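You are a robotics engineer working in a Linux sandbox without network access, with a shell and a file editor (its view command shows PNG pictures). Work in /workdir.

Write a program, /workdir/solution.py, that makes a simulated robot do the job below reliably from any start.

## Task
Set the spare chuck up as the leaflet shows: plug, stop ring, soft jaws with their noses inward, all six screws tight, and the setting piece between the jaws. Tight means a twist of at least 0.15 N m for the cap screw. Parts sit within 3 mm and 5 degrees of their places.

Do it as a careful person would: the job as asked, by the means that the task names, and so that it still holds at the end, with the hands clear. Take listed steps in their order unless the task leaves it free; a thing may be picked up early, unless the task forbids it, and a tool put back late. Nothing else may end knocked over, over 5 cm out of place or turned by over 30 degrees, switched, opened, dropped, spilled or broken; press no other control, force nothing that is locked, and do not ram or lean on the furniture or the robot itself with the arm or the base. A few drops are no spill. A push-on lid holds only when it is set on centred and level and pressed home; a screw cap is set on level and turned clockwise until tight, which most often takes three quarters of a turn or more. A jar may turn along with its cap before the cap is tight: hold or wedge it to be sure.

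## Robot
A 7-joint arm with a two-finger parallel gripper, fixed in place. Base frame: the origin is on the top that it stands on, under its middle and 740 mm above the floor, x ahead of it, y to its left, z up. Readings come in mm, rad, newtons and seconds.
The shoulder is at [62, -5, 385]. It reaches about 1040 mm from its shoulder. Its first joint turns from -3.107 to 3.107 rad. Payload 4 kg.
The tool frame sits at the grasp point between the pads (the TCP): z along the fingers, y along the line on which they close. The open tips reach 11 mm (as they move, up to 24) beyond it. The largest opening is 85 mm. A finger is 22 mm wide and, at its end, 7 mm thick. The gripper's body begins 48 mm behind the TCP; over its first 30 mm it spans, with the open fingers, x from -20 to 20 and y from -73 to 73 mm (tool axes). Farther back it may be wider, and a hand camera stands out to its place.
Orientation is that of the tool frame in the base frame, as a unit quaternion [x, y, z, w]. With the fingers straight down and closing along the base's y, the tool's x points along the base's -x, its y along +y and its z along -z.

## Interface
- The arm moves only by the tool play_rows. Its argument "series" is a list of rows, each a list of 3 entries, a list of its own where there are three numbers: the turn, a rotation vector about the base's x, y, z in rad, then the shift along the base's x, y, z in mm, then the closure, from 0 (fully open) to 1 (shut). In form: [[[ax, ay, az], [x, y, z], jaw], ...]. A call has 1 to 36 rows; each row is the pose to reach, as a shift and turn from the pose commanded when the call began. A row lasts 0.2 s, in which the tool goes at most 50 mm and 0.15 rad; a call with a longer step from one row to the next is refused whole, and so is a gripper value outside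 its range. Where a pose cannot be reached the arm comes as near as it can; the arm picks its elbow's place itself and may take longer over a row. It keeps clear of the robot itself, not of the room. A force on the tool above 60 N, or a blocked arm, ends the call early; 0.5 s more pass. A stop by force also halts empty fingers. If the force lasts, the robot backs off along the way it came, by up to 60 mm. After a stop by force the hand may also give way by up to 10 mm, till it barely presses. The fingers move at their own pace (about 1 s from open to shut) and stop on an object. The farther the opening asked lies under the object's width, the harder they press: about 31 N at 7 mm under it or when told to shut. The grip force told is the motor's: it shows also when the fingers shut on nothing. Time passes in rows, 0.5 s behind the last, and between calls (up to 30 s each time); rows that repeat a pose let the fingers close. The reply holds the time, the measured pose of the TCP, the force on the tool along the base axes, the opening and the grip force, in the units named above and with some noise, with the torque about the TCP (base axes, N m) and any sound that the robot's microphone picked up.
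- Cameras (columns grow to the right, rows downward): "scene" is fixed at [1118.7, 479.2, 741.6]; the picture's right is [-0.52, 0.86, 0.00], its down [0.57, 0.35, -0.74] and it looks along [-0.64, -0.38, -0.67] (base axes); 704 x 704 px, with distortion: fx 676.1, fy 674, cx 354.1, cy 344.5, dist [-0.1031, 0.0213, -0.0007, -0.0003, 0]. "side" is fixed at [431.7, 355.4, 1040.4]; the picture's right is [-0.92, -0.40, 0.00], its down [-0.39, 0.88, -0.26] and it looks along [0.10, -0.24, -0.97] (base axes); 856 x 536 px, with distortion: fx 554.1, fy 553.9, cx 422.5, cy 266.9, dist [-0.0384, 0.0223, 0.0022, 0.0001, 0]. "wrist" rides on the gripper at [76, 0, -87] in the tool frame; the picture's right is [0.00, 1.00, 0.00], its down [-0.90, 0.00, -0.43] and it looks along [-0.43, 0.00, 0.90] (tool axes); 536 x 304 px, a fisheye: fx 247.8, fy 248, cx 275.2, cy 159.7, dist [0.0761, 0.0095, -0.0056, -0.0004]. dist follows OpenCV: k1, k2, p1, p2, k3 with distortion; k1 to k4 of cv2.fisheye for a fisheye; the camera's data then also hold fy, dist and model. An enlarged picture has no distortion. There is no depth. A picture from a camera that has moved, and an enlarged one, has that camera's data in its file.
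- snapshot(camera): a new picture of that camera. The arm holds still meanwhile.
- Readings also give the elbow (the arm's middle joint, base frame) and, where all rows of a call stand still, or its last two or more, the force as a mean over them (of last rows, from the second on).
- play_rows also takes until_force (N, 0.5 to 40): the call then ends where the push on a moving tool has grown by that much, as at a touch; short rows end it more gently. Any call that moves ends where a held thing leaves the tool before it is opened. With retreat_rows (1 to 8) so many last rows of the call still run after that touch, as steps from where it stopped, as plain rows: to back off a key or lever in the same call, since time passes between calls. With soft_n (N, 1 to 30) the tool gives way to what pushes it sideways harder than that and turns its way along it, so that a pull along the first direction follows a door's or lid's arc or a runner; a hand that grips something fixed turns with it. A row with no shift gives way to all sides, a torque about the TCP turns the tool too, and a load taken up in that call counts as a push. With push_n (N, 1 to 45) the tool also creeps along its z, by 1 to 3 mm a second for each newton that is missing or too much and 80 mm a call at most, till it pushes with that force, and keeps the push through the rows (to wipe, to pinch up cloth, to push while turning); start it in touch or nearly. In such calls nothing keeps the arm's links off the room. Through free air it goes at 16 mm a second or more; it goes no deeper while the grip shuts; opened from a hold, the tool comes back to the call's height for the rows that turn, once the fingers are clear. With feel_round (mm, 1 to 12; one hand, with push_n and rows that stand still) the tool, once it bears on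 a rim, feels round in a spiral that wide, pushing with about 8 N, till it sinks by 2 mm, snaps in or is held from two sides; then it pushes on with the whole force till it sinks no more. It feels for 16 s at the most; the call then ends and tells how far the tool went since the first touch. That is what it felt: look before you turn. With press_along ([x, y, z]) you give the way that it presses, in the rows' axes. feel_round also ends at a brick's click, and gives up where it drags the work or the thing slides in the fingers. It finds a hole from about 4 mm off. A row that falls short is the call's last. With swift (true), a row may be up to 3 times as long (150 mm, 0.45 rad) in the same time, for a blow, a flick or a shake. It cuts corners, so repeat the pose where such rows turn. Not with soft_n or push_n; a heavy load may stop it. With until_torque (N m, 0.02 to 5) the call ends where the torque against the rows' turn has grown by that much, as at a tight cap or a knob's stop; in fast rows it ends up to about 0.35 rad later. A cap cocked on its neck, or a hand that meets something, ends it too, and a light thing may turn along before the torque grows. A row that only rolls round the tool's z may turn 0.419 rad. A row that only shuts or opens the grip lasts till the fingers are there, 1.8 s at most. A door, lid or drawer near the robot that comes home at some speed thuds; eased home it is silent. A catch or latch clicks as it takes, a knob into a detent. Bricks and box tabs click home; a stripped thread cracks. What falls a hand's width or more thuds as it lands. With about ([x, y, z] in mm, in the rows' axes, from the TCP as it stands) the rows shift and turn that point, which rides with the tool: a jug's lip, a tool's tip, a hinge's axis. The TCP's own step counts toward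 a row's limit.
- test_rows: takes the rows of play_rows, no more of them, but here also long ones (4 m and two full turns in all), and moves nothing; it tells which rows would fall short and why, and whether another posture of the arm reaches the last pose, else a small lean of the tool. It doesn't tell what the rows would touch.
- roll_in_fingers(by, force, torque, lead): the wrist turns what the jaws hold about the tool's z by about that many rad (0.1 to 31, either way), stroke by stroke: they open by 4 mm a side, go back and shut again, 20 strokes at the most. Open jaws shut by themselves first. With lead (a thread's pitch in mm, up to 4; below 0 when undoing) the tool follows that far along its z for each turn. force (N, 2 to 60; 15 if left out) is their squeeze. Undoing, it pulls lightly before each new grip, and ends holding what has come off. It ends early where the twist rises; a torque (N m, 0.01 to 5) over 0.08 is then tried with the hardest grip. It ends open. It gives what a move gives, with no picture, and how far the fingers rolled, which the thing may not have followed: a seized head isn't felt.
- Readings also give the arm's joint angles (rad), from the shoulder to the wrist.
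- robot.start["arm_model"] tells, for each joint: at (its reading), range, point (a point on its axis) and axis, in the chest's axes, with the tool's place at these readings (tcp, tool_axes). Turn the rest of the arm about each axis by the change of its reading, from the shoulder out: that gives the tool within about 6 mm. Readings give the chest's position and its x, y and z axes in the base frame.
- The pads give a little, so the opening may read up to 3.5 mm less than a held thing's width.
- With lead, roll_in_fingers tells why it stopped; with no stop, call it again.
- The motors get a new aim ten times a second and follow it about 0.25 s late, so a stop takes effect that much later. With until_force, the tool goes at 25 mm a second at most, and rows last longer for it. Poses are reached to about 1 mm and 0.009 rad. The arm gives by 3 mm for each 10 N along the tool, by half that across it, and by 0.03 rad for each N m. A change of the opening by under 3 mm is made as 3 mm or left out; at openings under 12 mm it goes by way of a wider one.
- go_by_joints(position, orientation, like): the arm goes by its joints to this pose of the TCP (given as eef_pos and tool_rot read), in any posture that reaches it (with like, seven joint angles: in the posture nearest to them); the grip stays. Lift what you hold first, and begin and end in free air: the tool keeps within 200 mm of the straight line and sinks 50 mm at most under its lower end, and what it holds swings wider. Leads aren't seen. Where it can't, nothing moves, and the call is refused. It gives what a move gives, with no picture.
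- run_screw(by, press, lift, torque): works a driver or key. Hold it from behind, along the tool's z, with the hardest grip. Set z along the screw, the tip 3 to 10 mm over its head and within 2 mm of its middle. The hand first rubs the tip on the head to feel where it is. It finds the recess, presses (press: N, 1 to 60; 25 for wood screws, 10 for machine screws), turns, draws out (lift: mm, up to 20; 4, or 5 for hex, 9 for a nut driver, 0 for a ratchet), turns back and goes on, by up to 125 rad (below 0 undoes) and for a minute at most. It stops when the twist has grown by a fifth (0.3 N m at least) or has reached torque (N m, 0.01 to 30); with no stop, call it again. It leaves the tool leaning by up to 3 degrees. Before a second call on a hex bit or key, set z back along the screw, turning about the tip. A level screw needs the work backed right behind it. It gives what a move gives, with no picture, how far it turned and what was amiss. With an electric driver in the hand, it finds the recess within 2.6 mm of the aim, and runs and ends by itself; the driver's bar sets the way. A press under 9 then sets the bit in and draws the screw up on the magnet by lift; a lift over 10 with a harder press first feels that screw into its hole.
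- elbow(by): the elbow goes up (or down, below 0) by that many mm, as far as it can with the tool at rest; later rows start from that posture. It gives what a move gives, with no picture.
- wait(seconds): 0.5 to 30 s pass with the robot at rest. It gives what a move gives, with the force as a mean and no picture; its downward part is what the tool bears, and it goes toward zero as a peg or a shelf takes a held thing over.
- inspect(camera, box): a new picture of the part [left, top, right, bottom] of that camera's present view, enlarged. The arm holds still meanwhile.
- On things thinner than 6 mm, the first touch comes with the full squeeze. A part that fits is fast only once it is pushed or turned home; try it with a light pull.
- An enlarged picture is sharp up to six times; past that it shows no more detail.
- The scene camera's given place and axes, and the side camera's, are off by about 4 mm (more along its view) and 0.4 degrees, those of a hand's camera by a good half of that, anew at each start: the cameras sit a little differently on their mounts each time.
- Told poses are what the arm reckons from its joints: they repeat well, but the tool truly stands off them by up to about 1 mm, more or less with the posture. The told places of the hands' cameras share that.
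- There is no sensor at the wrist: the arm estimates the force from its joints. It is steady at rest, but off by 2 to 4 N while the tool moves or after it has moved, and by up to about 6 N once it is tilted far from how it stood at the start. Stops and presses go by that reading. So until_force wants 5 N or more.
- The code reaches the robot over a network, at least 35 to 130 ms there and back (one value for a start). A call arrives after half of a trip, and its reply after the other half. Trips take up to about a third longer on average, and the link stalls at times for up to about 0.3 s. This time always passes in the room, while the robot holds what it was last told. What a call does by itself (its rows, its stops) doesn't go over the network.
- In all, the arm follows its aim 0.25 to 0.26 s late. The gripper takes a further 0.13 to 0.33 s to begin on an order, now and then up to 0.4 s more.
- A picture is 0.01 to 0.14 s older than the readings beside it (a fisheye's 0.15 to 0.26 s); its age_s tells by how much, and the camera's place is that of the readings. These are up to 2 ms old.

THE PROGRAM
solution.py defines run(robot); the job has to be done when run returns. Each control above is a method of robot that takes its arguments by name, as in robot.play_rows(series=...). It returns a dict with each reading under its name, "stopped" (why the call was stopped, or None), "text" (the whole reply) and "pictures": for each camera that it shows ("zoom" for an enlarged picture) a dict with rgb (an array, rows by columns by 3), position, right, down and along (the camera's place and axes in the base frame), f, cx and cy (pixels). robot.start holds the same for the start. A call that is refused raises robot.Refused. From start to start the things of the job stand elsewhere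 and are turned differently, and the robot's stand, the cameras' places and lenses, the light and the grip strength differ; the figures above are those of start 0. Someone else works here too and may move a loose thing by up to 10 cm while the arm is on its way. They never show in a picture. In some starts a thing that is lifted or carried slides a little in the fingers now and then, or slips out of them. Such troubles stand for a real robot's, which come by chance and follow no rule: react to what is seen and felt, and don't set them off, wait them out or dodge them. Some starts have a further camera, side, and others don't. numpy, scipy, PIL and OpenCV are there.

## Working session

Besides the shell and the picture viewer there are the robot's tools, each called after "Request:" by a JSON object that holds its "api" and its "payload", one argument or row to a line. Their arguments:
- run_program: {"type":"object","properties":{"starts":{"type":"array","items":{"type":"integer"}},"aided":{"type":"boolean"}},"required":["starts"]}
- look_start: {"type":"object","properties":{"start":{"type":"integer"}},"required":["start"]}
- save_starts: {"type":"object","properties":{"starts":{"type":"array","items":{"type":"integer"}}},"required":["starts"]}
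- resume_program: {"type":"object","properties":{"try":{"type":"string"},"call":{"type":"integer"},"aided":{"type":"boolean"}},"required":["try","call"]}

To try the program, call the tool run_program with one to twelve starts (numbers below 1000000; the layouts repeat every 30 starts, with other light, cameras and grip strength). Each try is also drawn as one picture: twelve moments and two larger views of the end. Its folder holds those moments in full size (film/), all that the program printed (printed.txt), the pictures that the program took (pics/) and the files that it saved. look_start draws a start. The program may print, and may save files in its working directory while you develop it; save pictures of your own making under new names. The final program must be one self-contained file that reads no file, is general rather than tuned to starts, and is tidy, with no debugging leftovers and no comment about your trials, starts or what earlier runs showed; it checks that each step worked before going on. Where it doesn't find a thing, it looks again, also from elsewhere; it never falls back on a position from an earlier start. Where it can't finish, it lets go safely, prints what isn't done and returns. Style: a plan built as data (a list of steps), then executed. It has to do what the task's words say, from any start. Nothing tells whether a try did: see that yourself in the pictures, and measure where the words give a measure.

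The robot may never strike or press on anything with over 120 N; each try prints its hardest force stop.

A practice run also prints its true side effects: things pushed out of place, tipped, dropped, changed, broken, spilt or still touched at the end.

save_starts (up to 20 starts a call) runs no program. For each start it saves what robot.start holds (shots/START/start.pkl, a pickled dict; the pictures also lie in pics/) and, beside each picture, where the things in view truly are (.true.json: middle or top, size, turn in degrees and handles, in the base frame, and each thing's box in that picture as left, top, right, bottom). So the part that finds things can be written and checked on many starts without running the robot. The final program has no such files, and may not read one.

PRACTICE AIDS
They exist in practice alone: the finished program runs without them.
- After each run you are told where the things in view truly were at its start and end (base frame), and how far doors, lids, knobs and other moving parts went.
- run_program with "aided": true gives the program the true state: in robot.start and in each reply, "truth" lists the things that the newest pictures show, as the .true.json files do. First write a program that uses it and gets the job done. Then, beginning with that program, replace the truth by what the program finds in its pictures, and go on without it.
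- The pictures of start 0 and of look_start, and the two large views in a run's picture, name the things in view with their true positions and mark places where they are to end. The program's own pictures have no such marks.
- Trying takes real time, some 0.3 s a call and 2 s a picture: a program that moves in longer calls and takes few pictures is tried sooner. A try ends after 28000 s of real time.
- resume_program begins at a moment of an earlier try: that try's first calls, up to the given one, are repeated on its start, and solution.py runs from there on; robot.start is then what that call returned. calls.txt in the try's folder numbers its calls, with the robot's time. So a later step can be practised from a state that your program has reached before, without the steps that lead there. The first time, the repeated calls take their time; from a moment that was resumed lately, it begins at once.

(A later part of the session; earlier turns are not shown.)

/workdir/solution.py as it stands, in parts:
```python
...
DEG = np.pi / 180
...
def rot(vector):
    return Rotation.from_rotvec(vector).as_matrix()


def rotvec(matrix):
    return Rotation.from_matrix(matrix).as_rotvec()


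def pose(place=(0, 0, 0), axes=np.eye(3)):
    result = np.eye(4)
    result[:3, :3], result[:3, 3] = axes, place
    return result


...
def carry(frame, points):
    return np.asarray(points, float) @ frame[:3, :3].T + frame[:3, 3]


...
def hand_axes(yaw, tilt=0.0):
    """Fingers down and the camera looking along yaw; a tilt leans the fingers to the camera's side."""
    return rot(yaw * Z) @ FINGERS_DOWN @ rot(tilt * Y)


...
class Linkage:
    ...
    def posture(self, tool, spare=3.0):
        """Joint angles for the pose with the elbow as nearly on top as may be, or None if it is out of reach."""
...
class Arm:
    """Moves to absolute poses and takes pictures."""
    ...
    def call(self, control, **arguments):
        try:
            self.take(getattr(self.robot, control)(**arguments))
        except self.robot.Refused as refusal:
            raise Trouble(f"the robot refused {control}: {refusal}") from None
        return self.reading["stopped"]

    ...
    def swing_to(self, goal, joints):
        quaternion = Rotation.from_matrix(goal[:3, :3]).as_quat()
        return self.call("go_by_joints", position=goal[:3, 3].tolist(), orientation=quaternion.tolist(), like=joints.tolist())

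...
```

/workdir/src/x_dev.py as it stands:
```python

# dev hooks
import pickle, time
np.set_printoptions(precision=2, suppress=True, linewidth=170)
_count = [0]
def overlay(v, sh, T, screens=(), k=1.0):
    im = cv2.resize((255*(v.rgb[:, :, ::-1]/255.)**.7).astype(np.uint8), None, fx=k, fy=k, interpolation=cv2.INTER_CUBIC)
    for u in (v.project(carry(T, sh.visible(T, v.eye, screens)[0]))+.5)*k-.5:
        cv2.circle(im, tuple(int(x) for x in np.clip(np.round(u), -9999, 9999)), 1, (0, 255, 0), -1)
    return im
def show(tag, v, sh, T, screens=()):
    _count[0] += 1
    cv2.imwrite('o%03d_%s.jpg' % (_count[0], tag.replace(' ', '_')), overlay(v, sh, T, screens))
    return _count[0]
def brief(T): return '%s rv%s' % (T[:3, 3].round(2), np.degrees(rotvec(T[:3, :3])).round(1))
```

```bash
cd /workdir; cat src/d_arm.py exp1.py
```

```text
# ---------------------------------------------------------------- the arm

FINGERS_DOWN = np.diag([-1.0, 1.0, -1.0])
ROBOT_STAND = [box((-112, -127, 66), (112, 217, 102)), lathe((112, 0), (112, 70), sides=16),
               lathe((52, 100), (52, 440), sides=12) + (60, 0, 0), lathe((55, 100), (55, 1200), sides=12) + (-50, 165, 0)]


def tip_reach(opening):
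    """How far the finger tips stand beyond the TCP; they swing on links of 57 mm."""
    return np.sqrt(57.15 ** 2 - (opening / 2 - 5) ** 2) - 32.7


def hand_axes(yaw, tilt=0.0):
    """Fingers down and the camera looking along yaw; a tilt leans the fingers to the camera's side."""
    return rot(yaw * Z) @ FINGERS_DOWN @ rot(tilt * Y)


def skin(low, high, spacing):
    """Points on the faces of a box."""
    ticks = [np.linspace(a, b, int(np.ceil(abs(b - a) / spacing)) + 1) for a, b in zip(low, high)]
    points = np.array(list(itertools.product(*ticks)))
    return points[((points == low) | (points == high)).any(axis=1)]


HAND_BODY = np.vstack([skin((-20, -73, -80), (20, 73, -48), 16), skin((-44, -24, -115), (-20, 24, -70), 14),
                       skin((64, -15, -120), (100, 15, -82), 13), skin((30, -48, -175), (74, 48, -140), 16),
                       lathe(*[(41, z) for z in range(-92, -210, -14)], sides=16),
                       lathe(*[(52, z) for z in range(-210, -340, -30)], sides=12)])
PAD = np.vstack([skin((-11, 0, -18), (11, 7, 0), 5.5), skin((-12, 0, -38), (12, 12, -22), 8)])
KNUCKLE = skin((-19, 2, -62), (19, 31, -41), 12)


def finger_points(opening):
    one = np.vstack([PAD, KNUCKLE]) + (0, opening / 2, tip_reach(opening))
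    return np.vstack([one, one * (1, -1, 1)])


def finger_screens(opening, tool):
    """The fingers as bodies that hide things from the hand's camera."""
    one = np.vstack([box((-11.5, 0.1, -38), (11.5, 7.5, 0.5)), box((-13, 3, -50), (13, 14, -30))]) + (0, opening / 2, tip_reach(opening))
    return [(Solid(one * (1, side, 1)), tool) for side in (1, -1)]


class Linkage:
    """The arm as shoulder, elbow and wrist, for planning."""

    def __init__(self, start):
        model = start["arm_model"]
        points = np.array(model["point"])
        self.shoulder = start["chest position"] + points[0] * (1, 1, 0) + points[1] * Z
        self.upper, self.fore, self.hand = (np.linalg.norm(b - a) for a, b in
                                            ((points[1], points[3]), (points[3], points[5]), (points[5], model["tcp"])))
        self.low, self.high = np.array(model["range"]).T

    def forward(self, joints):
        upper = Rotation.from_euler("ZY", joints[:2]).as_matrix()
        fore = upper @ Rotation.from_euler("ZY", (-joints[2], joints[3])).as_matrix()
        hand = fore @ Rotation.from_euler("ZYZ", (-joints[4], joints[5], np.pi - joints[6])).as_matrix()
        return pose(self.shoulder + self.upper * upper[:, 2] + self.fore * fore[:, 2] + self.hand * hand[:, 2], hand)

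    def posture(self, tool, spare=3.0):
        """Joint angles for the pose with the elbow as nearly on top as may be, or None if it is out of reach."""
        wrist = tool[:3, 3] - self.hand * tool[:3, 2] - self.shoulder
        span = np.linalg.norm(wrist)
        longest, shortest = (np.hypot(self.upper + self.fore * np.cos(bend), self.fore * np.sin(bend))
                             for bend in (self.low[3], self.high[3]))
        if not shortest + spare < span < longest - spare:
            return None
        bend = np.arccos((span ** 2 - self.upper ** 2 - self.fore ** 2) / (2 * self.upper * self.fore))
        lift = np.arctan2(self.fore * np.sin(bend), self.upper + self.fore * np.cos(bend))
        on_top = rot(lift * unit(np.cross(wrist, Z))) @ unit(wrist)
        for swivel in (0, 0.25, -0.25, 0.5, -0.5):
            elbow = rot(swivel * unit(wrist)) @ on_top
            first = heading(elbow), angle_between(Z, elbow)
            upper = Rotation.from_euler("ZY", first).as_matrix()
            third = -heading(upper.T @ (wrist - self.upper * elbow))
            rest = (upper @ Rotation.from_euler("ZY", (-third, bend)).as_matrix()).T @ tool[:3, :3]
            fifth, sixth = heading(rest[:, 2]), angle_between(Z, rest[:, 2])
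            if abs(fifth) > np.pi / 2:
                fifth, sixth = wrap(fifth + np.pi), -sixth
            last = heading((Rotation.from_euler("ZY", (fifth, sixth)).as_matrix().T @ rest)[:, 0])
            joints = np.array([*first, third, bend, -fifth, sixth, wrap(np.pi - last)])
            margin = np.array([0.1, 0.1, 0.1, 0, 0.1, 0.1, 0.2])
            if (joints > self.low + margin).all() and (joints < self.high - margin).all():
                return joints
        return None


class Arm:
    """Moves to absolute poses and takes pictures."""

    def __init__(self, robot):
        self.robot = robot
        self.linkage = Linkage(robot.start)
        self.cameras = robot.start["pictures"]
        self.take(robot.start)
        self.mount = inverse(self.tool) @ camera_pose(self.cameras["wrist"])
        self.correction = np.eye(4)
        self.closure = 1 - min(self.opening / 85, 1)

    def take(self, reading):
        self.reading = reading
        self.tool = pose(reading["eef_pos"], Rotation.from_quat(reading["tool_rot"]).as_matrix())
        self.joints = np.array(reading["joint angles"])
        self.opening = reading["grip_width"]
        self.settled = False

    def call(self, control, **arguments):
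        try:
            self.take(getattr(self.robot, control)(**arguments))
        except self.robot.Refused as refusal:
            raise Trouble(f"the robot refused {control}: {refusal}") from None
        return self.reading["stopped"]

    def move(self, goal, speed=150, rests=0, **options):
        """Goes straight to a pose; gives the reason if it was stopped on the way."""
        shift, turn = goal[:3, 3] - self.tool[:3, 3], rotvec(goal[:3, :3] @ self.tool[:3, :3].T)
        count = int(np.ceil(max(np.linalg.norm(shift) / (0.2 * speed), np.linalg.norm(turn) / 0.1, 1)))
        calls = -(-count // 32)
        count = -(-count // calls)
        shares = [min(row / count, 1) / calls for row in range(1, count + rests + 1)]
        rows = [[(share * turn).tolist(), (share * shift).tolist(), self.closure] for share in shares]
        for _ in range(calls):
            stopped = self.call("play_rows", series=rows, **options)
            if stopped:
                return stopped
        self.settled = rests > 0
        return None

    def swing_to(self, goal, joints):
        quaternion = Rotation.from_matrix(goal[:3, :3]).as_quat()
        return self.call("go_by_joints", position=goal[:3, 3].tolist(), orientation=quaternion.tolist(), like=joints.tolist())

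    def grip(self, opening):
        self.closure = float(np.clip(1 - opening / 85, 0, 1))
        self.call("play_rows", series=[[[0, 0, 0], [0, 0, 0], self.closure]])
        self.settled = True

    def rest(self):
        self.call("wait", seconds=0.5)
        self.settled = True

    def look(self, point, radius, camera="wrist"):
        """An enlarged picture of a ball round the point, or None if the camera does not see it."""
        picture = self.cameras[camera]
        if not self.settled:
            self.rest()
        local = carry(inverse(self.tool @ self.mount if camera == "wrist" else camera_pose(picture)), point)
        pixel, size = raw_pixels(picture, local)[0], np.array(picture["rgb"].shape[1::-1])
        half = max(picture["f"] * np.arctan2(radius, np.linalg.norm(local)), 30)
        low, high = np.maximum(pixel - half, 0), np.minimum(pixel + half, size)
        if local[2] < 10 or (high - low < 0.8 * half).any():
            return None
        reply = self.robot.inspect(camera=camera, box=[int(edge) for edge in (*low, *high)])
        if camera != "wrist":
            return View(reply["pictures"]["zoom"])
        view = View(reply["pictures"]["zoom"], self.correction)
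        self.tool = view.told @ inverse(self.mount)
        return view


def calibrate(views, chuck):
    """Fits the chuck's pose and the true place of the hand's camera to pictures from several sides."""
    freedom = np.array([20, 20, 0.02, 0.004, 0.004, 0.5, 3, 3, 3, 0.006, 0.006, 0.006])
    change = np.zeros(12)

    def apply(by):
        correction = pose(by[6:9], rot(by[9:]))
        for view in views:
            view.pose = view.told @ correction
        return shifted(turned(chuck, by[3:6], carry(chuck, FACE * Z)), by[:3]), correction

    for reach in (4.0, 3.0, 2.0, 1.2, 0.8, 0.8):
        place, matches, expected = apply(change)[0], [], 0
        for view in views:
            points, tangents = CHUCK.visible(place, view.eye)
            pixels, normals, found = view.nearest_edges(carry(place, points), tangents @ place[:3, :3].T, reach)
            matches.append((view, points[found], pixels[found], normals[found] / view.scale(carry(place, FACE * Z))))
            expected += len(points)

        def misses(by):
            frame = apply(by)[0]
            return np.concatenate([((view.project(carry(frame, points)) - pixels) * normals).sum(axis=1)
                                   for view, points, pixels, normals in matches])

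        change = least_squares(lambda by: np.append(softened(misses(by), 0.25 * reach), 0.4 * by / freedom), change,
                               x_scale=[1, 1, 1, 0.01, 0.01, 0.01] * 2, max_nfev=10).x
    quality = (np.abs(misses(change)) < 0.4).sum() / expected
    return (*apply(change), quality)


def run(robot):
    a=Arm(robot); K=a.linkage; keep=[]
    def st(t): r=a.reading; print(t,r['time_s'],r['eef_pos'],r['force'],r['moment'],r['grip_width'],r['gripper_force'],r['stopped'],[l for l in r['text'].split('\n') if 'sound' in l or 'hear' in l])
    def J(T): 
        q=K.posture(T); 
        if q is None: print('unreachable',brief(T)); raise Trouble('reach')
        a.swing_to(T,q)
    def grasp(P,g,yaw,tilt):
        c=carry(P,g.point); R=hand_axes(yaw,tilt); depth=(c[2]-P[2,3]-g.floor-11*abs(np.sin(tilt)))/np.cos(tilt)
        return pose(c-(tip_reach(g.width)-depth)*R[:,2],R)
    C=level(521,-10,0,-np.pi/2); V=[]
    for yaw in (-60,-140,-220,-300):
        J(pose(carry(C,[0,0,175]),hand_axes(yaw*DEG))); V.append(a.look(carry(C,[0,0,75]),95))
    C,a.correction,q=calibrate(V,C); print('chuck',brief(C),brief(a.correction),q)
    def inhand(kind,held,tag):
        P=a.tool@held; v=a.look(carry(P,kind.shape.middle),kind.shape.radius+8); P=a.tool@held; S=finger_screens(a.opening,a.tool)
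        f=refine([v],kind.shape,P,np.array([3,.7,3,.02,.1,.02]),a.tool[:3,:3],S); show(tag,v,kind.shape,f.pose,S)
        keep.append((tag,kind.name,v.told,v.pose,v.focal,v.centre,v.rgb,a.tool,a.opening,P,f.pose))
        print(' inhand',tag,a.tool[:3,:3].T@(carry(f.pose,kind.shape.middle)-carry(P,kind.shape.middle)),np.degrees(a.tool[:3,:3].T@rotvec(f.pose[:3,:3]@P[:3,:3].T)),round(f.quality,2))
        return inverse(a.tool)@f.pose
    def job(kind,P,yaw,tilt,seat,pyaw,above=0.,stop=-2):
        g=kind.grips[0]; G=grasp(P,g,yaw,tilt)
        a.grip(g.width+(8 if kind is SCREW else 14))
        J(pose(G[:3,3]-G[:3,2]*(150-G[2,3]),G[:3,:3])); a.move(shifted(G,-45*G[:3,2]),rests=2)
        v=a.look(carry(P,kind.shape.middle),kind.shape.radius+8); S=finger_screens(a.opening,a.tool)
        if kind is SCREW: S+=[(BLOCK.solids[0],level(305,115,0))]
        f=refine([v],kind.shape,best_guesses(v,kind.shape,[P],grid(X,Y,4,.5),.6,S)[0],screens=S); show('see'+kind.name,v,kind.shape,f.pose,S); print(kind.name,brief(f.pose),round(f.quality,2))
        if kind.turns==1: yaw+=wrap(heading(f.pose[:3,0])-heading(P[:3,0]))
        P=f.pose; G=grasp(P,g,yaw,tilt)
        a.move(shifted(G,-12*G[:3,2])); a.move(G,until_force=8); st(' down'); print('  err',a.tool[:3,3]-G[:3,3])
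        a.grip(0); st(' grip'); held=inverse(a.tool)@P
        a.move(shifted(a.tool,25*Z),speed=80); st(' lift'); a.move(shifted(a.tool,-G[:3,2]*(160-a.tool[2,3])),rests=2)
        held=inhand(kind,held,'lifted')
        if kind.turns==0: seat=pose(seat[:3,3],rot((pyaw-yaw)*Z)@level(0,0,0,heading(P[:3,0]))[:3,:3])
        goal=seat@inverse(held); J(shifted(goal,(175-goal[2,3])*Z)); a.move(shifted(goal,above*Z),rests=2)
        held=inhand(kind,held,'hover'); goal=seat@inverse(held)
        a.move(shifted(goal,(above-3)*Z),rests=1); print('  err',a.tool[:3,3]-goal[:3,3])
        a.move(shifted(goal,stop*Z),speed=25,until_force=10); st(' in'); print('  err',a.tool[:3,3]-goal[:3,3])
        inhand(kind,held,'in'); st(' rest')
        a.grip(g.width+7); st(' open'); a.move(shifted(a.tool,50*Z),rests=2)
        v=a.look(carry(seat,kind.shape.middle),kind.shape.radius+15)
        S=finger_screens(a.opening,a.tool)+[(s,C) for s in CHUCK.solids]+placed
        f=refine([v],kind.shape,seat,np.array([3,3,3,.05,.05,.05]),screens=S); show('set'+kind.name,v,kind.shape,f.pose,S)
        print(' seated',brief(inverse(seat)@f.pose),round(f.quality,2))
        placed.extend((s,seat) for s in kind.shape.solids)
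        a.move(shifted(a.tool,(185-a.tool[2,3])*Z))
    placed=[]
    try:
        job(PLUG,level(823,75,0),-174*DEG,20*DEG,C@level(0,0,56),-90*DEG,above=30)
        job(RING,level(865,-51,0),-184*DEG,22*DEG,C@level(0,0,71),-90*DEG,above=22,stop=5)
        for (x,y,yaw,hy),k in zip(((718,111,-165,-165),(754,25,96,-84),(708,-164,11,-169)),(0,1,2)):
            job(JAW,level(x,y,0,yaw*DEG),hy*DEG,0,C@level(0,0,0,THIRDS[k])@level(JAW_RADIUS,0,MASTER_TOP),0,above=12)
        for k,(x,y) in enumerate(((337,133),(337,97))):
            job(SCREW,level(x,y,6),-90*DEG,0,C@level(JAW_RADIUS+JAW_HOLES[k],0,JAW_TOP-23),-90*DEG,above=32,stop=0)
    finally:
        pickle.dump((keep,C,a.correction),open('keep.pkl','wb'))
```

```bash
cd /workdir; cat shots/0/pics/*scene.true.json | head -c 5000; echo; cat runs/006_start0/printed.txt; tail -5 runs/006_start0/calls.txt
```

```text
{"time_s": 0.0, "things": [{"name": "bore plug", "centre": [823.0, 75.0, 15.0], "size": [46.0, 46.0, 30.0], "yaw": 31.0, "tilt": 0, "foot_top_z": [0.0, 30.0], "box": [186, 516, 226, 555]}, {"name": "stop ring", "centre": [865.0, -51.0, 8.0], "size": [50.0, 50.0, 16.0], "yaw": -35.0, "tilt": 0, "foot_top_z": [0.0, 16.0], "box": [88, 494, 131, 534]}, {"name": "setting piece", "centre": [207.0, 50.0, 20.0], "size": [55.0, 55.0, 40.0], "yaw": -21.0, "tilt": 0, "foot_top_z": [0.0, 40.0], "box": [402, 252, 435, 287]}, {"name": "soft jaw", "centre": [718.0, 111.0, 14.0], "size": [60.0, 30.0, 28.0], "yaw": -165.0, "tilt": 0, "foot_top_z": [0.0, 28.0], "box": [262, 458, 299, 511]}, {"name": "soft jaw", "centre": [754.0, 25.0, 14.0], "size": [60.0, 30.0, 28.0], "yaw": 96.0, "tilt": 0, "foot_top_z": [0.0, 28.0], "box": [187, 456, 237, 499]}, {"name": "soft jaw", "centre": [708.0, -164.0, 14.0], "size": [60.0, 30.0, 28.0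], "yaw": 11.0, "tilt": 0, "foot_top_z": [0.0, 28.0], "box": [110, 379, 151, 424]}, {"name": "cap screw", "centre": [337.0, 133.0, 23.0], "size": [13.0, 13.0, 33.0], "yaw": 0.0, "tilt": 0, "foot_top_z": [6.0, 39.0], "box": [424, 313, 432, 326]}, {"name": "cap screw", "centre": [305.0, 133.0, 23.0], "size": [13.0, 13.0, 33.0], "yaw": 0.0, "tilt": 0, "foot_top_z": [6.0, 39.0], "box": [433, 303, 441, 316]}, {"name": "cap screw", "centre": [273.0, 133.0, 23.0], "size": [13.0, 13.0, 33.0], "yaw": 0.0, "tilt": 0, "foot_top_z": [6.0, 39.0], "box": [441, 292, 449, 305]}, {"name": "cap screw", "centre": [337.0, 97.0, 23.0], "size": [13.0, 13.0, 33.0], "yaw": 0.0, "tilt": 0, "foot_top_z": [6.0, 39.0], "box": [404, 306, 413, 319]}, {"name": "cap screw", "centre": [305.0, 97.0, 23.0], "size": [13.0, 13.0, 33.0], "yaw": 0.0, "tilt": 0, "foot_top_z": [6.0, 39.0], "box": [413, 296, 421, 309]}, {"name": "cap screw", "centre": [273.0, 97.0, 23.0], "size": [13.0, 13.0, 33.0], "yaw": 0.0, "tilt": 0, "foot_top_z": [6.0, 39.0], "box": [421, 286, 430, 298]}, {"name": "t-handle hex key", "centre": [320.0, -50.0, 64.0], "size": [76.0, 18.0, 116.0], "yaw": 180.0, "tilt": 0, "foot_top_z": [6.0, 122.0], "box": [321, 225, 352, 275]}]}
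chuck [520.98  -9.91   0.  ] rv[  0.   -0.  -90.2] [0.21 0.84 1.82] rv[0.1 0.  0. ] 0.8133802816901409
plug [824.78  74.25   0.58] rv[0.  0.  0.7] 0.78
 down 33.9 [817.1, 73.1, 43.2] [-1.9, -0.5, -0.8] [0.23, -0.22, 0.14] 30.3 0.1 None []
  err [-0.57 -0.39 -1.05]
 grip 35.2 [817.1, 73.1, 43.5] [-1.8, -0.5, -0.8] [0.25, -0.26, 0.14] 15.9 31.0 None []
 lift 36.2 [817.1, 72.8, 68.9] [-1.3, -0.6, -2.4] [0.2, -0.24, -0.03] 15.9 30.8 None []
 inhand lifted [-1.41  0.75 -1.69] [-0.46 -2.82 -0.17] 0.64
 inhand hover [-1.19  0.23  0.84] [0.51 2.1  0.19] 0.8
  err [-0.38 -2.09 26.57]
 in 49.5 [520.6, -16.4, 97.5] [-3.0, -2.8, 0.5] [-0.11, -0.26, -0.15] 15.9 30.5 None []
  err [ 0.32 -1.09 -1.43]
 inhand in [ 1.63 -0.02 -2.33] [ 0.18 -0.92  0.08] 0.63
 rest 50.6 [520.6, -16.4, 97.5] [-2.9, -2.7, 0.3] [-0.09, -0.24, -0.14] 15.9 31.0 None []
 open 52.0 [519.8, -14.6, 96.4] [-1.4, -0.5, 0.5] [-0.08, -0.18, -0.17] 23.3 0.1 None []
 seated [ 0.88 -0.36  2.56] rv[-0.1  1.  -0.2] 0.55
stop ring [865.78 -51.83   0.43] rv[ 0.   0.  -0.1] 1.0
 down 67.1 [858.9, -51.2, 28.0] [-1.6, 0.0, -0.8] [0.01, -0.26, 0.15] 64.0 0.0 None []
  err [-0.25  0.17  0.13]
 grip 69.0 [858.7, -51.4, 28.0] [-1.9, 0.0, -0.7] [0.02, -0.27, 0.15] 50.0 30.7 None []
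 lift 70.0 [859.1, -51.3, 53.2] [-1.3, -0.9, -1.7] [0.31, -0.03, 0.09] 50.0 30.4 None []
 inhand lifted [-2.21  0.78 -0.54] [ 0.12 -0.32  0.16] 0.84
 inhand hover [ 0.19  0.04 -0.26] [-0.01  1.14 -0.  ] 0.8
  err [-0.35 -1.54 18.73]
 in 82.8 [519.7, -15.4, 103.8] [-0.3, -2.2, -0.5] [0.15, -0.28, -0.2] 50.0 30.6 None []
  err [-0.45 -0.84  5.13]
 inhand in [-0.78  0.04  0.57] [-0.08 -3.45  0.05] 0.77
 rest 83.9 [519.6, -15.4, 103.8] [0.2, -2.9, -0.9] [0.14, -0.29, -0.2] 50.0 30.4 None []
 open 85.2 [519.3, -14.6, 103.7] [-1.3, -0.8, -0.8] [0.21, -0.29, -0.21] 57.4 0.1 None []
 seated [-0.17 -0.28  0.62] rv[-0.6  2.   0. ] 0.68
soft jaw [718.52 110.62  -0.14] rv[   0.     0.  -165.6] 0.85
 down 99.6 [717.5, 110.4, 29.4] [-1.4, -0.6, 0.0] [0.15, -0.35, -0.02] 44.0 0.1 None []
  err [-0.05  0.03 -0.03]
 grip 101.0 [717.3, 110.5, 29.2] [-1.4, -0.5, 0.2] [0.16, -0.34, -0.01] 30.0 30.4 None []
 lift 102.0 [717.5, 110.5, 54.1] [-0.5, -0.8, -1.0] [0.22, -0.04, 0.04] 30.0 31.1 None []
 inhand lifted [-2.06  0.62 -0.61] [0.2  0.54 0.11] 0.83
 inhand hover [-0.09 -0.    0.05] [-0.03 -0.11  0.09] 0.93
  err [-0.26 -1.13  9.64]
 in 113.1 [520.0, -68.5, 108.2] [-1.7, -2.3, 5.4] [0.26, 0.04, 0.13] 30.0 31.0 None []
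  err [ 0.04 -1.83  0.44]
 inhand in [ 0.02  0.   -0.24] [ 0.02 -0.09  0.02] 0.86
 rest 114.2 [520.0, -68.5, 108.2] [-1.6, -2.4, 5.4] [0.26, 0.04, 0.14] 30.0 30.7 None []
 open 116.4 [520.1, -68.5, 108.2] [-0.5, -0.5, 0.3] [0.15, -0.05, 0.08] 36.6 0.0 None []
 seated [0.19 0.51 0.05] rv[-0.2  0.5 -0.5] 0.86
soft jaw [755.04  24.43  -0.08] rv[ 0.   0.  95.7] 0.9
 down 127.3 [754.7, 26.2, 29.7] [-0.3, 0.1, 0.2] [0.08, -0.08, -0.07] 43.7 0.1 None []
  err [-0.25  0.77  0.21]
 grip 128.8 [754.7, 25.9, 29.3] [-0.2, -0.9, -0.6] [0.26, -0.01, -0.09] 30.0 31.1 None []
 lift 130.5 [754.5, 26.0, 54.4] [-0.5, 0.3, -1.2] [0.09, -0.07, 0.05] 30.0 31.1 None []
 inhand lifted [-1.41  0.65  0.02] [0.11 0.32 0.09] 0.87
 inhand hover [ 0.08  0.03 -0.08] [ 0.13 -0.34 -0.06] 0.91
  err [-1.27 -1.36  8.87]
 in 141.0 [574.1, 20.4, 111.1] [-2.8, -1.5, 7.6] [0.22, 0.03, -0.06] 30.0 31.1 None []
  err [ 1.03 -0.66  2.77]
 inhand in [ 0.06 -0.04 -0.05] [ 0.15  0.08 -0.03] 0.89
 rest 142.1 [574.1, 20.4, 111.1] [-2.7, -1.5, 7.5] [0.24, 0.01, -0.06] 30.0 30.7 None []
 open 144.2 [574.2, 20.4, 111.1] [-0.4, -0.6, -0.3] [0.23, -0.05, -0.05] 36.6 0.0 None []
 seated [ 0.72  0.56 -2.26] rv[ 2.7 -1.7  1.3] 0.45
soft jaw [ 707.88 -164.14   -0.35] rv[ 0.  -0.  10.7] 0.9
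 down 154.2 [709.7, -163.7, 29.3] [0.0, -0.6, 1.1] [0.16, -0.02, -0.06] 43.7 0.0 None []
  err [0.84 0.26 0.08]
 grip 156.1 [709.4, -163.9, 29.8] [0.0, 0.4, 0.7] [0.13, -0.02, -0.08] 30.0 31.1 None []
 lift 157.1 [708.7, -163.2, 54.6] [-0.9, -0.9, -1.5] [0.2, -0.15, 0.08] 30.0 30.7 None []
 inhand lifted [-2.28  0.85 -0.16] [0.12 0.17 0.03] 0.91
 inhand hover [ 0.   -0.04 -0.02] [ 0.12 -0.22 -0.02] 0.89
  err [-0.16 -0.41  9.53]
 in 169.6 [468.1, 19.9, 108.8] [-0.7, -1.6, 2.5] [0.12, -0.05, 0.02] 30.0 31.1 None []
  err [ 0.84 -0.41 -0.17]
 inhand in [ 0.12 -0.02 -0.14] [0.18 0.01 0.06] 0.85
 rest 170.6 [468.1, 19.9, 108.8] [-1.5, -1.1, 3.4] [0.12, -0.07, 0.01] 30.0 30.9 None []
 open 172.4 [468.0, 19.9, 108.7] [-1.1, -0.6, 0.5] [0.2, -0.09, 0.01] 36.6 0.1 None []
 seated [-0.24  0.09 -0.39] rv[ 0.6  0.2 -0.2] 0.89
screw [338.4  132.73   6.15] rv[-0.  0. -1.] 0.62
 down 184.3 [337.8, 132.4, 55.9] [-0.4, -1.0, 0.5] [0.16, -0.05, -0.02] 20.7 0.0 None []
  err [-0.6  -0.33  0.82]
 grip 185.7 [337.7, 132.7, 55.9] [-0.3, -0.9, 0.7] [0.14, -0.04, -0.01] 13.3 30.3 None []
 lift 186.7 [337.9, 132.6, 80.7] [-0.7, 0.8, -1.2] [-0.03, -0.2, 0.06] 13.3 30.2 None []
 inhand lifted [ 1.57 -0.23 -2.69] [ 1.34  6.06 -0.04] 0.73
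 inhand hover [-0.75 -0.05  0.68] [ 0.42 -1.11  0.01] 0.66
  err [-0.54 -1.62 29.34]
 in 194.6 [519.4, -54.2, 132.3] [-0.8, -0.3, 4.1] [0.16, 0.14, -0.09] 13.3 30.9 None []
  err [-0.04 -0.32  0.64]
 inhand in [-0.12  0.03 -0.9 ] [-0.18 -4.32 -0.01] 0.56
 rest 195.7 [519.4, -54.1, 132.3] [-0.6, -0.2, 4.0] [0.17, 0.16, -0.09] 13.3 31.1 None []
 open 197.0 [519.7, -54.1, 132.3] [0.8, -0.9, 3.3] [0.25, 0.14, -0.03] 20.4 0.1 None []
 seated [ 0.56  0.69 -1.3 ] rv[-1.4 -1.2  0. ] 0.66
screw [338.42  96.86   6.14] rv[-0.   0.  -0.3] 0.6
 down 205.9 [338.4, 96.3, 55.5] [-0.3, 0.5, 0.1] [0.0, -0.08, -0.12] 20.4 0.1 None []
  err [-0.02 -0.57  0.43]
 grip 207.3 [338.3, 96.3, 55.5] [0.0, 0.2, -0.3] [0.01, -0.03, -0.1] 13.3 31.2 None []
 lift 208.2 [339.0, 97.1, 80.2] [1.0, 0.5, -1.7] [0.0, 0.19, -0.01] 13.3 31.3 None []
 inhand lifted [-0.49  0.09 -2.32] [ 2.25 -1.63  0.01] 0.78
 inhand hover [ 0.17  0.02 -0.36] [ 0.1  -0.04 -0.02] 0.85
  err [-0.2  -1.54 29.09]
 in 216.6 [519.5, -84.9, 131.9] [-1.3, 0.1, 4.4] [0.12, 0.1, -0.1] 13.3 30.3 None []
  err [ 0.2  -0.04  1.29]
 inhand in [ 0.53 -0.06 -0.63] [0.11 0.45 0.  ] 0.59
 rest 217.7 [519.5, -84.9, 131.9] [-1.4, 0.1, 4.3] [0.14, 0.1, -0.11] 13.3 31.0 None []
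 open 219.4 [519.5, -84.9, 132.0] [0.1, -0.8, 0.8] [0.27, 0.04, -0.07] 19.6 0.1 None []
 seated [0.26 1.4  0.42] rv[-0.9 -0.3  0.2] 0.68
155 217.8 s inspect
156 219.4 s play_rows
157 220.8 s play_rows
158 220.9 s inspect
159 221.8 s play_rows
```

View /workdir/start0/pics/000_scene.png

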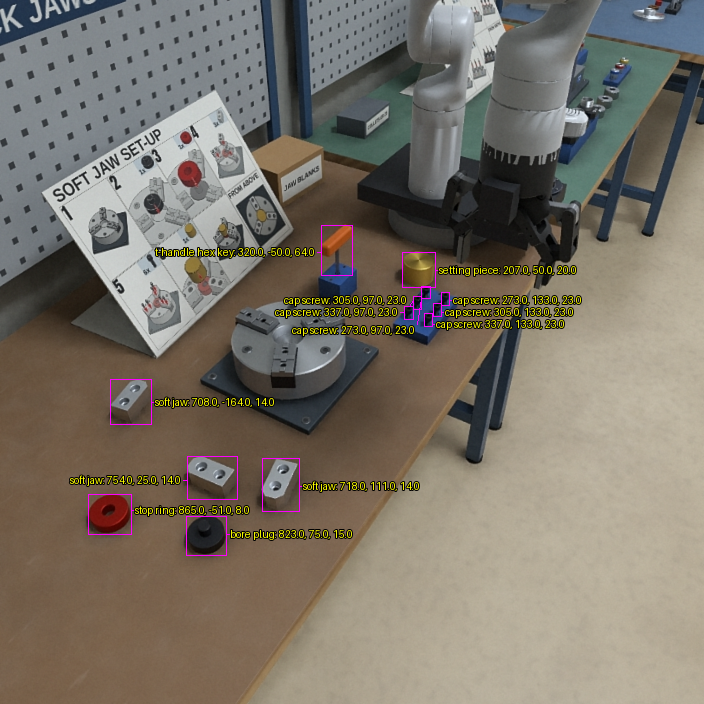

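```bash
cd /workdir; cat > build.sh <<'EOF'
#!/bin/bash
# usage: build.sh exp file.py | dev | final
cd /workdir
case $1 in
 exp) cat src/[a-d]_*.py src/x_dev.py $2 > solution.py;;
 dev) cat src/[a-w]_*.py src/x_dev.py $2 > solution.py;;
 final) cat src/[a-w]_*.py > solution.py;;
esac
python3 -m py_compile solution.py && wc -l solution.py
EOF
chmod +x build.sh
cat > exp2.py <<'EOF'


def run(robot):
    a=Arm(robot); K=a.linkage; cmd=[None]
    def log(t):
        r=a.reading; c=cmd[0]
        print('%-22s t%6.1f e%s r%s F%s M%s'%(t,r['time_s'],a.tool[:3,3]-c[:3,3],1000*rotvec(a.tool[:3,:3]@c[:3,:3].T),r['force'],r['moment']))
    def J(T):
        a.swing_to(T,K.posture(T)); cmd[0]=T; log('J')
    def step(d,n=1,rests=1,turn=(0,0,0),**o):
        d=np.array(d,float); turn=np.array(turn,float)
        rows=[[(turn*min(i/n,1)).tolist(),(d*min(i/n,1)).tolist(),0.] for i in range(1,n+rests+1)]
        a.call('play_rows',series=rows,**o); c=cmd[0]; cmd[0]=pose(c[:3,3]+d,rot(turn)@c[:3,:3]); log('%s n%d r%d %s'%(d,n,rests,'uf' if o else ''))
    def wait(s): a.call('wait',seconds=s); log('wait %.1f'%s)
    def look():
        v=a.look(carry(a.tool,[0,0,20]),30); log('look')
    for (x,y,yaw),(x0,y0) in zip(((520,-68,90),(574,20,-150),(468,20,-30)),((700,100),(750,25),(700,-160))):
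        J(pose((x0,y0,200),hand_axes(-160*DEG)))
        J(pose((x,y,200),hand_axes(yaw*DEG)))
        step((0,0,-50),2,2); look(); wait(.5); wait(2)
        step((0,0,-3)); step((0,0,-3)); look(); step((0,0,-10),2,0,until_force=10); wait(.5)
        step((0,0,16)); step((0,0,-16),3)
        for d in ((0,1,0),(0,1,0),(0,-1,0),(0,-1,0),(0,-.5,0),(0,.5,0),(1,0,0),(1,0,0),(-1,0,0),(-1,0,0)): step(d)
        step((0,0,-5)); step((0,0,0),turn=(.01,0,0)); step((0,0,0),turn=(-.01,0,0)); step((0,0,0),turn=(0,.01,0)); step((0,0,0),turn=(0,-.01,0))
        step((0,0,60),2)
        print()
EOF
./build.sh exp exp2.py
```

```text
620 solution.py
```

Request:
{"api": "run_program", "payload": {
  "starts": [0]
}}

```text
start 0: the program ran to its end; ended at 121 s after 93 calls; force stops 0; side effects: none; picture: runs/007_start0/film.png
truly, at the start (base frame, mm): bore plug middle [823.0, 75.0, 15.0], turned 31.0 degrees; stop ring middle [865.0, -51.0, 8.0], turned -35.0 degrees; setting piece middle [207.0, 50.0, 20.0], turned -21.0 degrees; soft jaw middle [718.0, 111.0, 14.0], turned -165.0 degrees; soft jaw middle [754.0, 25.0, 14.0], turned 96.0 degrees; soft jaw middle [708.0, -164.0, 14.0], turned 11.0 degrees; cap screw middle [337.0, 133.0, 23.0], turned 0.0 degrees; cap screw middle [305.0, 133.0, 23.0], turned 0.0 degrees; cap screw middle [273.0, 133.0, 23.0], turned 0.0 degrees; cap screw middle [337.0, 97.0, 23.0], turned 0.0 degrees; cap screw middle [305.0, 97.0, 23.0], turned 0.0 degrees; cap screw middle [273.0, 97.0, 23.0], turned 0.0 degrees; t-handle hex key middle [320.0, -50.0, 64.0], turned 180.0 degrees
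truly, at the end (base frame, mm): bore plug middle [823.0, 75.0, 15.0], turned 31.0 degrees; stop ring middle [865.0, -51.0, 8.0], turned -35.0 degrees; setting piece middle [207.0, 50.0, 20.0], turned -21.0 degrees; soft jaw middle [718.0, 111.0, 14.0], turned -165.0 degrees; soft jaw middle [754.0, 25.0, 14.0], turned 96.0 degrees; soft jaw middle [708.0, -164.0, 14.0], turned 11.0 degrees; cap screw middle [337.0, 133.0, 23.0], turned 0.0 degrees; cap screw middle [305.0, 133.0, 23.0], turned 0.0 degrees; cap screw middle [273.0, 133.0, 23.0], turned 0.0 degrees; cap screw middle [337.0, 97.0, 23.0], turned 0.0 degrees; cap screw middle [305.0, 97.0, 23.0], turned 0.0 degrees; cap screw middle [273.0, 97.0, 23.0], turned 0.0 degrees; t-handle hex key middle [320.0, -50.0, 64.0], turned 180.0 degrees; leaflet middle [410.0, -316.0, 133.0], turned -176.0 degrees
0.  -0.4] r[-2.97 -3.34 -2.24] F[-1.6, -1.1, 0.3] M[0.27, -0.24, -0.04]
[ 0.  0. -3.] n1 r1    t  99.3 e[-0.5 -0.1 -0.1] r[-2.97 -3.34 -2.24] F[-1.2, -1.1, 0.5] M[0.17, -0.17, -0.1]
look                   t 100.4 e[-0.49  0.25 -0.28] r[-4.07 -4.13 -3.94] F[-1.2, -1.2, 0.5] M[0.18, -0.17, -0.1]
[  0.   0. -10.] n2 r0 uf t 101.5 e[-0.2 -0.1 -0.1] r[-2.97 -3.34 -2.24] F[-0.2, -1.5, 0.2] M[0.28, -0.11, 0.03]
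wait 0.5               t 102.6 e[ 0.  -0.1  0.3] r[-2.97 -3.34 -2.24] F[-0.2, -1.5, 0.3] M[0.28, -0.11, 0.03]
[ 0.  0. 16.] n1 r1    t 103.6 e[-0.2 -0.1  0.5] r[-2.97 -3.34 -2.24] F[-1.2, -1.1, 0.2] M[0.16, -0.13, 0.03]
[  0.   0. -16.] n3 r1  t 105.0 e[ 0.2  0.  -0.2] r[-2.97 -3.34 -2.24] F[-0.9, -1.5, 0.3] M[0.27, -0.18, -0.05]
[0. 1. 0.] n1 r1       t 106.0 e[-0.1 -0.1 -0.1] r[-2.97 -3.34 -2.24] F[-0.7, -1.8, 0.5] M[0.28, -0.15, -0.02]
[0. 1. 0.] n1 r1       t 107.0 e[ 0.3  0.2 -0.2] r[-2.97 -3.34 -2.24] F[-0.6, -1.7, 0.6] M[0.27, -0.14, 0.0]
[ 0. -1.  0.] n1 r1    t 108.0 e[-0.3 -0.3 -0.4] r[-2.97 -3.34 -2.24] F[-0.7, -1.1, 0.6] M[0.19, -0.18, 0.0]
[ 0. -1.  0.] n1 r1    t 109.0 e[ 0.4 -0.2 -0.3] r[-2.97 -3.34 -2.24] F[-0.5, -1.1, 0.4] M[0.2, -0.16, 0.02]
[ 0.  -0.5  0. ] n1 r1  t 110.0 e[ 0.3  0.3 -0.4] r[-2.97 -3.34 -2.24] F[-0.5, -1.2, 0.5] M[0.21, -0.16, 0.04]
[0.  0.5 0. ] n1 r1    t 110.9 e[ 0.3 -0.2 -0.3] r[-2.97 -3.34 -2.24] F[-0.6, -1.1, 0.4] M[0.21, -0.17, 0.02]
[1. 0. 0.] n1 r1       t 111.9 e[-0.7 -0.2 -0.4] r[-2.97 -3.34 -2.24] F[-0.5, -1.0, 0.5] M[0.19, -0.14, 0.03]
[1. 0. 0.] n1 r1       t 112.9 e[ 0.3 -0.3 -0.2] r[-2.97 -3.34 -2.24] F[-0.2, -1.0, 0.2] M[0.19, -0.1, 0.0]
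[-1.  0.  0.] n1 r1    t 113.9 e[-0.1  0.1 -0.4] r[-2.97 -3.34 -2.24] F[0.4, -1.0, 0.2] M[0.18, -0.03, -0.04]
[-1.  0.  0.] n1 r1    t 114.9 e[ 0.2 -0.7 -0.2] r[-2.97 -3.34 -2.24] F[0.2, -0.5, 0.0] M[0.19, -0.01, -0.07]
[ 0.  0. -5.] n1 r1    t 115.9 e[-0.1 -0.1  0.2] r[-2.97 -3.34 -2.24] F[-0.3, -0.7, 0.6] M[0.21, -0.01, -0.08]
[0. 0. 0.] n1 r1       t 116.9 e[-0.1 -0.2  0.1] r[-5.62  0.91 -2.24] F[-0.3, -1.0, 0.6] M[0.22, -0.08, -0.11]
[0. 0. 0.] n1 r1       t 117.9 e[-0.1 -0.2  0.2] r[ 4.38  0.9  -2.24] F[-0.3, -1.0, 0.6] M[0.23, -0.09, -0.11]
[0. 0. 0.] n1 r1       t 118.9 e[-0.1 -0.1  0.1] r[ 0.12 -1.75 -4.69] F[-0.5, -1.1, 0.8] M[0.19, -0.15, -0.14]
[0. 0. 0.] n1 r1       t 119.9 e[-0.1 -0.2  0.1] r[ 4.38  0.9  -4.69] F[-0.6, -0.7, 0.7] M[0.15, -0.21, -0.16]
[ 0.  0. 60.] n2 r1    t 121.1 e[ 0.1 -0.1  0. ] r[ 4.38  0.9  -4.69] F[0.3, 0.0, 0.7] M[0.01, 0.05, 0.01]
```

```bash
cd /workdir; head -62 runs/007_start0/printed.txt
```

```text
J                      t   7.3 e[ 0.5  0.  -0.3] r[-2.32  1.62  2.59] F[-0.8, -0.3, 0.5] M[0.13, -0.22, -0.06]
J                      t  12.7 e[0.1 0.2 0.1] r[-1.41 -4.24  2.83] F[0.0, -1.5, 0.3] M[0.34, -0.02, 0.03]
[  0.   0. -50.] n2 r2  t  14.1 e[-0.3  0.1 -0.3] r[-1.41 -1.41  2.83] F[-0.7, -0.6, 1.1] M[0.17, -0.11, 0.01]
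look                   t  15.2 e[ 1.42 -0.31 -0.11] r[-0.18 -2.04  1.42] F[-0.8, -0.6, 1.2] M[0.18, -0.12, 0.02]
wait 0.5               t  16.4 e[-0.2  0.1 -0.2] r[-1.41 -4.24  2.83] F[-0.8, -0.6, 1.2] M[0.17, -0.13, 0.01]
wait 2.0               t  18.9 e[-0.2  0.1 -0.2] r[-1.41 -4.24  2.83] F[-0.9, -0.6, 1.1] M[0.17, -0.14, 0.0]
[ 0.  0. -3.] n1 r1    t  19.9 e[0.1 0.4 0. ] r[-1.41 -4.24  2.83] F[-1.1, -0.9, 1.1] M[0.29, -0.09, 0.08]
[ 0.  0. -3.] n1 r1    t  20.9 e[ 0.2  0.1 -0.4] r[-1.41 -1.41  2.83] F[-0.5, -0.5, 0.7] M[0.22, 0.05, 0.14]
look                   t  22.0 e[ 1.8  -0.34 -0.03] r[-0.45 -1.99  1.65] F[-0.5, -0.5, 0.7] M[0.22, 0.05, 0.15]
[  0.   0. -10.] n2 r0 uf t  23.1 e[ 0.1 -0.1 -0.5] r[-1.41 -1.41  2.83] F[-0.5, 0.5, 0.3] M[0.01, 0.05, 0.03]
wait 0.5               t  24.2 e[ 0.  -0.2  0. ] r[-1.41 -4.24  2.83] F[-0.5, 0.5, 0.4] M[0.01, 0.05, 0.04]
[ 0.  0. 16.] n1 r1    t  25.2 e[-0.6 -0.1  0. ] r[-1.41 -4.24  2.83] F[-0.9, -0.4, -0.3] M[0.19, -0.09, 0.13]
[  0.   0. -16.] n3 r1  t  26.6 e[ 0.2  0.  -0.2] r[-1.41 -1.41  2.83] F[-0.5, -0.9, 1.3] M[0.1, 0.01, 0.13]
[0. 1. 0.] n1 r1       t  27.6 e[-0.5 -0.1 -0.2] r[-1.41 -4.24  2.83] F[-0.4, -0.6, 1.3] M[0.07, 0.03, 0.1]
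[0. 1. 0.] n1 r1       t  28.6 e[-0.2  0.1 -0.1] r[-1.41 -1.41  2.83] F[-0.9, -0.2, 1.2] M[0.01, -0.01, 0.03]
[ 0. -1.  0.] n1 r1    t  29.6 e[-0.5 -0.3  0.1] r[-1.41 -4.24  2.83] F[-0.6, 0.2, 0.7] M[0.05, -0.04, 0.01]
[ 0. -1.  0.] n1 r1    t  30.6 e[0.2 0.1 0.3] r[-1.41 -4.24  2.83] F[-1.1, -0.1, 0.7] M[0.1, -0.1, 0.01]
[ 0.  -0.5  0. ] n1 r1  t  31.6 e[0.2 0.7 0.3] r[-1.41 -4.24  2.83] F[-1.1, -0.1, 0.7] M[0.1, -0.1, 0.01]
[0.  0.5 0. ] n1 r1    t  32.5 e[0.2 0.2 0.3] r[-1.41 -4.24  2.83] F[-1.0, -0.1, 0.7] M[0.09, -0.1, 0.02]
[1. 0. 0.] n1 r1       t  33.6 e[-0.8  0.2  0.3] r[-1.41 -4.24  2.83] F[-1.0, 0.0, 0.7] M[0.1, -0.1, 0.01]
[1. 0. 0.] n1 r1       t  34.6 e[-0.4 -0.3  0.2] r[-1.41 -1.41  2.83] F[-1.1, -0.6, 0.6] M[0.16, -0.14, 0.03]
[-1.  0.  0.] n1 r1    t  35.6 e[ 0.6 -0.3  0.3] r[-1.41 -4.24  2.83] F[-1.0, -0.6, 0.7] M[0.15, -0.15, 0.03]
[-1.  0.  0.] n1 r1    t  36.6 e[0.2 0.1 0.2] r[-1.41 -4.24  2.83] F[-1.1, -0.5, 0.9] M[0.17, -0.2, 0.0]
[ 0.  0. -5.] n1 r1    t  37.6 e[-0.5 -0.1 -0.2] r[-1.41 -1.41  2.83] F[-0.8, -0.2, 0.4] M[0.17, -0.12, 0.01]
[0. 0. 0.] n1 r1       t  38.6 e[-0.3 -0.2 -0.1] r[-2.93  1.4   2.84] F[-1.4, -0.4, 0.1] M[0.18, -0.15, 0.0]
[0. 0. 0.] n1 r1       t  39.6 e[-0.4  0.1 -0.1] r[-1.41 -1.41  2.83] F[-0.7, -0.1, -0.5] M[0.17, -0.07, 0.08]
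[0. 0. 0.] n1 r1       t  40.6 e[-0.3 -0.1 -0.1] r[ 2.84 -1.51  2.81] F[-0.8, -0.1, -0.3] M[0.15, -0.08, 0.04]
[0. 0. 0.] n1 r1       t  41.6 e[-0.4  0.1  0. ] r[-1.41 -4.24  2.83] F[-1.2, 0.5, -0.1] M[0.08, -0.2, 0.02]
[ 0.  0. 60.] n2 r1    t  42.8 e[0.1 0.2 0.1] r[-1.41 -4.24  2.83] F[-1.1, -0.2, -0.7] M[0.23, -0.08, 0.05]

J                      t  48.5 e[ 0.2 -0.2 -0.4] r[-2.32  1.62 -3.31] F[-1.0, -0.5, 0.5] M[0.09, -0.17, 0.06]
J                      t  51.6 e[-0.3 -0.2 -0.1] r[-2.45  1.41  0.31] F[0.1, -0.7, -0.2] M[0.07, -0.01, 0.02]
[  0.   0. -50.] n2 r2  t  53.0 e[-0.5  0.2  0.2] r[-1.04  3.86 -1.62] F[-0.9, -0.7, 0.7] M[0.3, -0.04, -0.07]
look                   t  54.1 e[1.35 1.39 0.36] r[-3.16  3.8  -2.02] F[-0.9, -0.8, 0.7] M[0.32, -0.05, -0.07]
wait 0.5               t  55.3 e[-0.3  0.2  0.4] r[-0.52  1.93 -1.62] F[-0.9, -0.8, 0.7] M[0.31, -0.04, -0.07]
wait 2.0               t  57.9 e[-0.3  0.2  0.4] r[-0.52  1.93 -1.62] F[-1.0, -0.8, 0.7] M[0.3, -0.07, -0.06]
[ 0.  0. -3.] n1 r1    t  58.9 e[-0.2  0.3 -0.3] r[-1.04  3.86 -1.62] F[-0.3, -0.5, 1.3] M[0.26, -0.04, 0.0]
[ 0.  0. -3.] n1 r1    t  59.9 e[ 0.3  0.2 -0.6] r[-0.52  1.93 -1.62] F[-0.4, -0.6, 1.2] M[0.33, -0.09, -0.08]
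look                   t  61.0 e[ 2.03  1.78 -0.42] r[-3.14  4.07 -1.8 ] F[-0.4, -0.5, 1.1] M[0.33, -0.1, -0.07]
[  0.   0. -10.] n2 r0 uf t  62.1 e[ 0.  -0.2  0. ] r[-1.04  3.86 -1.62] F[-0.5, -0.7, -0.2] M[0.25, -0.09, -0.02]
wait 0.5               t  63.2 e[ 0.  -0.3  0.1] r[-2.45  1.41 -1.62] F[-0.6, -0.7, -0.1] M[0.25, -0.11, -0.03]
[ 0.  0. 16.] n1 r1    t  64.2 e[-0.1 -0.1  0. ] r[-2.45  1.41 -1.62] F[-0.9, -0.9, -0.5] M[0.2, -0.19, -0.04]
[  0.   0. -16.] n3 r1  t  65.6 e[-0.1  0.  -0.5] r[-1.04  3.86 -1.62] F[-1.6, -0.9, 0.6] M[0.17, -0.27, -0.01]
[0. 1. 0.] n1 r1       t  66.6 e[ 0.2  0.3 -0.4] r[-2.45  1.41 -1.62] F[-1.9, -1.3, 0.7] M[0.21, -0.38, 0.0]
[0. 1. 0.] n1 r1       t  67.7 e[-0.1  0.2 -0.6] r[-2.45  1.41 -1.62] F[-1.6, -1.2, 0.7] M[0.24, -0.32, 0.01]
[ 0. -1.  0.] n1 r1    t  68.7 e[ 0.2  0.2 -0.3] r[-0.52  1.93 -1.62] F[-1.4, -1.0, 0.6] M[0.17, -0.27, -0.01]
[ 0. -1.  0.] n1 r1    t  69.7 e[-0.1 -0.1  0.5] r[-2.45  1.41 -1.62] F[-1.4, -0.4, -0.1] M[0.12, -0.25, -0.09]
[ 0.  -0.5  0. ] n1 r1  t  70.7 e[-0.2  0.5  0.4] r[-0.52  1.93 -1.62] F[-1.4, -0.4, -0.1] M[0.12, -0.24, -0.09]
[0.  0.5 0. ] n1 r1    t  71.7 e[-0.1 -0.1  0.5] r[-0.52  1.93 -1.62] F[-1.4, -0.5, -0.1] M[0.13, -0.24, -0.09]
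[1. 0. 0.] n1 r1       t  72.7 e[-0.2  0.4  0.3] r[-0.52  1.93 -1.62] F[-1.5, -0.4, -0.2] M[0.15, -0.24, -0.14]
[1. 0. 0.] n1 r1       t  73.7 e[0.  0.1 0.3] r[-0.52  1.93 -1.62] F[-1.4, -0.4, -0.2] M[0.03, -0.2, -0.13]
[-1.  0.  0.] n1 r1    t  74.7 e[ 0.1 -0.4  0.3] r[-2.45  1.41 -1.62] F[-1.4, -0.3, -0.3] M[0.06, -0.2, -0.14]
[-1.  0.  0.] n1 r1    t  75.7 e[-0.4 -0.2  0.6] r[-2.45  1.41 -1.62] F[-0.8, -0.7, -0.2] M[0.14, -0.07, -0.11]
[ 0.  0. -5.] n1 r1    t  76.7 e[-0.1  0.  -0.4] r[-1.04  3.86 -1.62] F[-1.3, -0.1, 0.5] M[0.07, -0.18, -0.11]
[0. 0. 0.] n1 r1       t  77.7 e[-0.2 -0.1 -0.3] r[ 0.7  -1.27 -1.63] F[-0.7, -0.7, 0.1] M[0.18, -0.14, -0.1]
[0. 0. 0.] n1 r1       t  78.7 e[-0.2  0.  -0.4] r[-2.45  1.41  0.31] F[-0.7, -0.9, -0.3] M[0.3, -0.08, -0.03]
[0. 0. 0.] n1 r1       t  79.7 e[0.1 0.  0. ] r[-0.65  0.18  0.31] F[-0.4, -0.5, 0.5] M[0.24, -0.03, 0.04]
[0. 0. 0.] n1 r1       t  80.7 e[0.1 0.  0. ] r[-3.86 -1.04  0.31] F[-0.7, -0.3, 0.6] M[0.16, -0.01, 0.07]
[ 0.  0. 60.] n2 r1    t  81.8 e[-0.2 -0.3  0.4] r[-1.41 -2.45  0.31] F[-1.2, -1.1, -1.2] M[0.29, -0.24, 0.04]

J                      t  84.5 e[-0.2 -0.4  0. ] r[ 1.97  0.35 -1.34] F[-1.2, -0.4, -0.3] M[0.29, -0.23, 0.0]
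J                      t  91.0 e[-0.1 -0.1  0.1] r[-2.97 -3.34 -2.24] F[-0.3, -0.9, -0.1] M[0.35, -0.17, 0.07]
```

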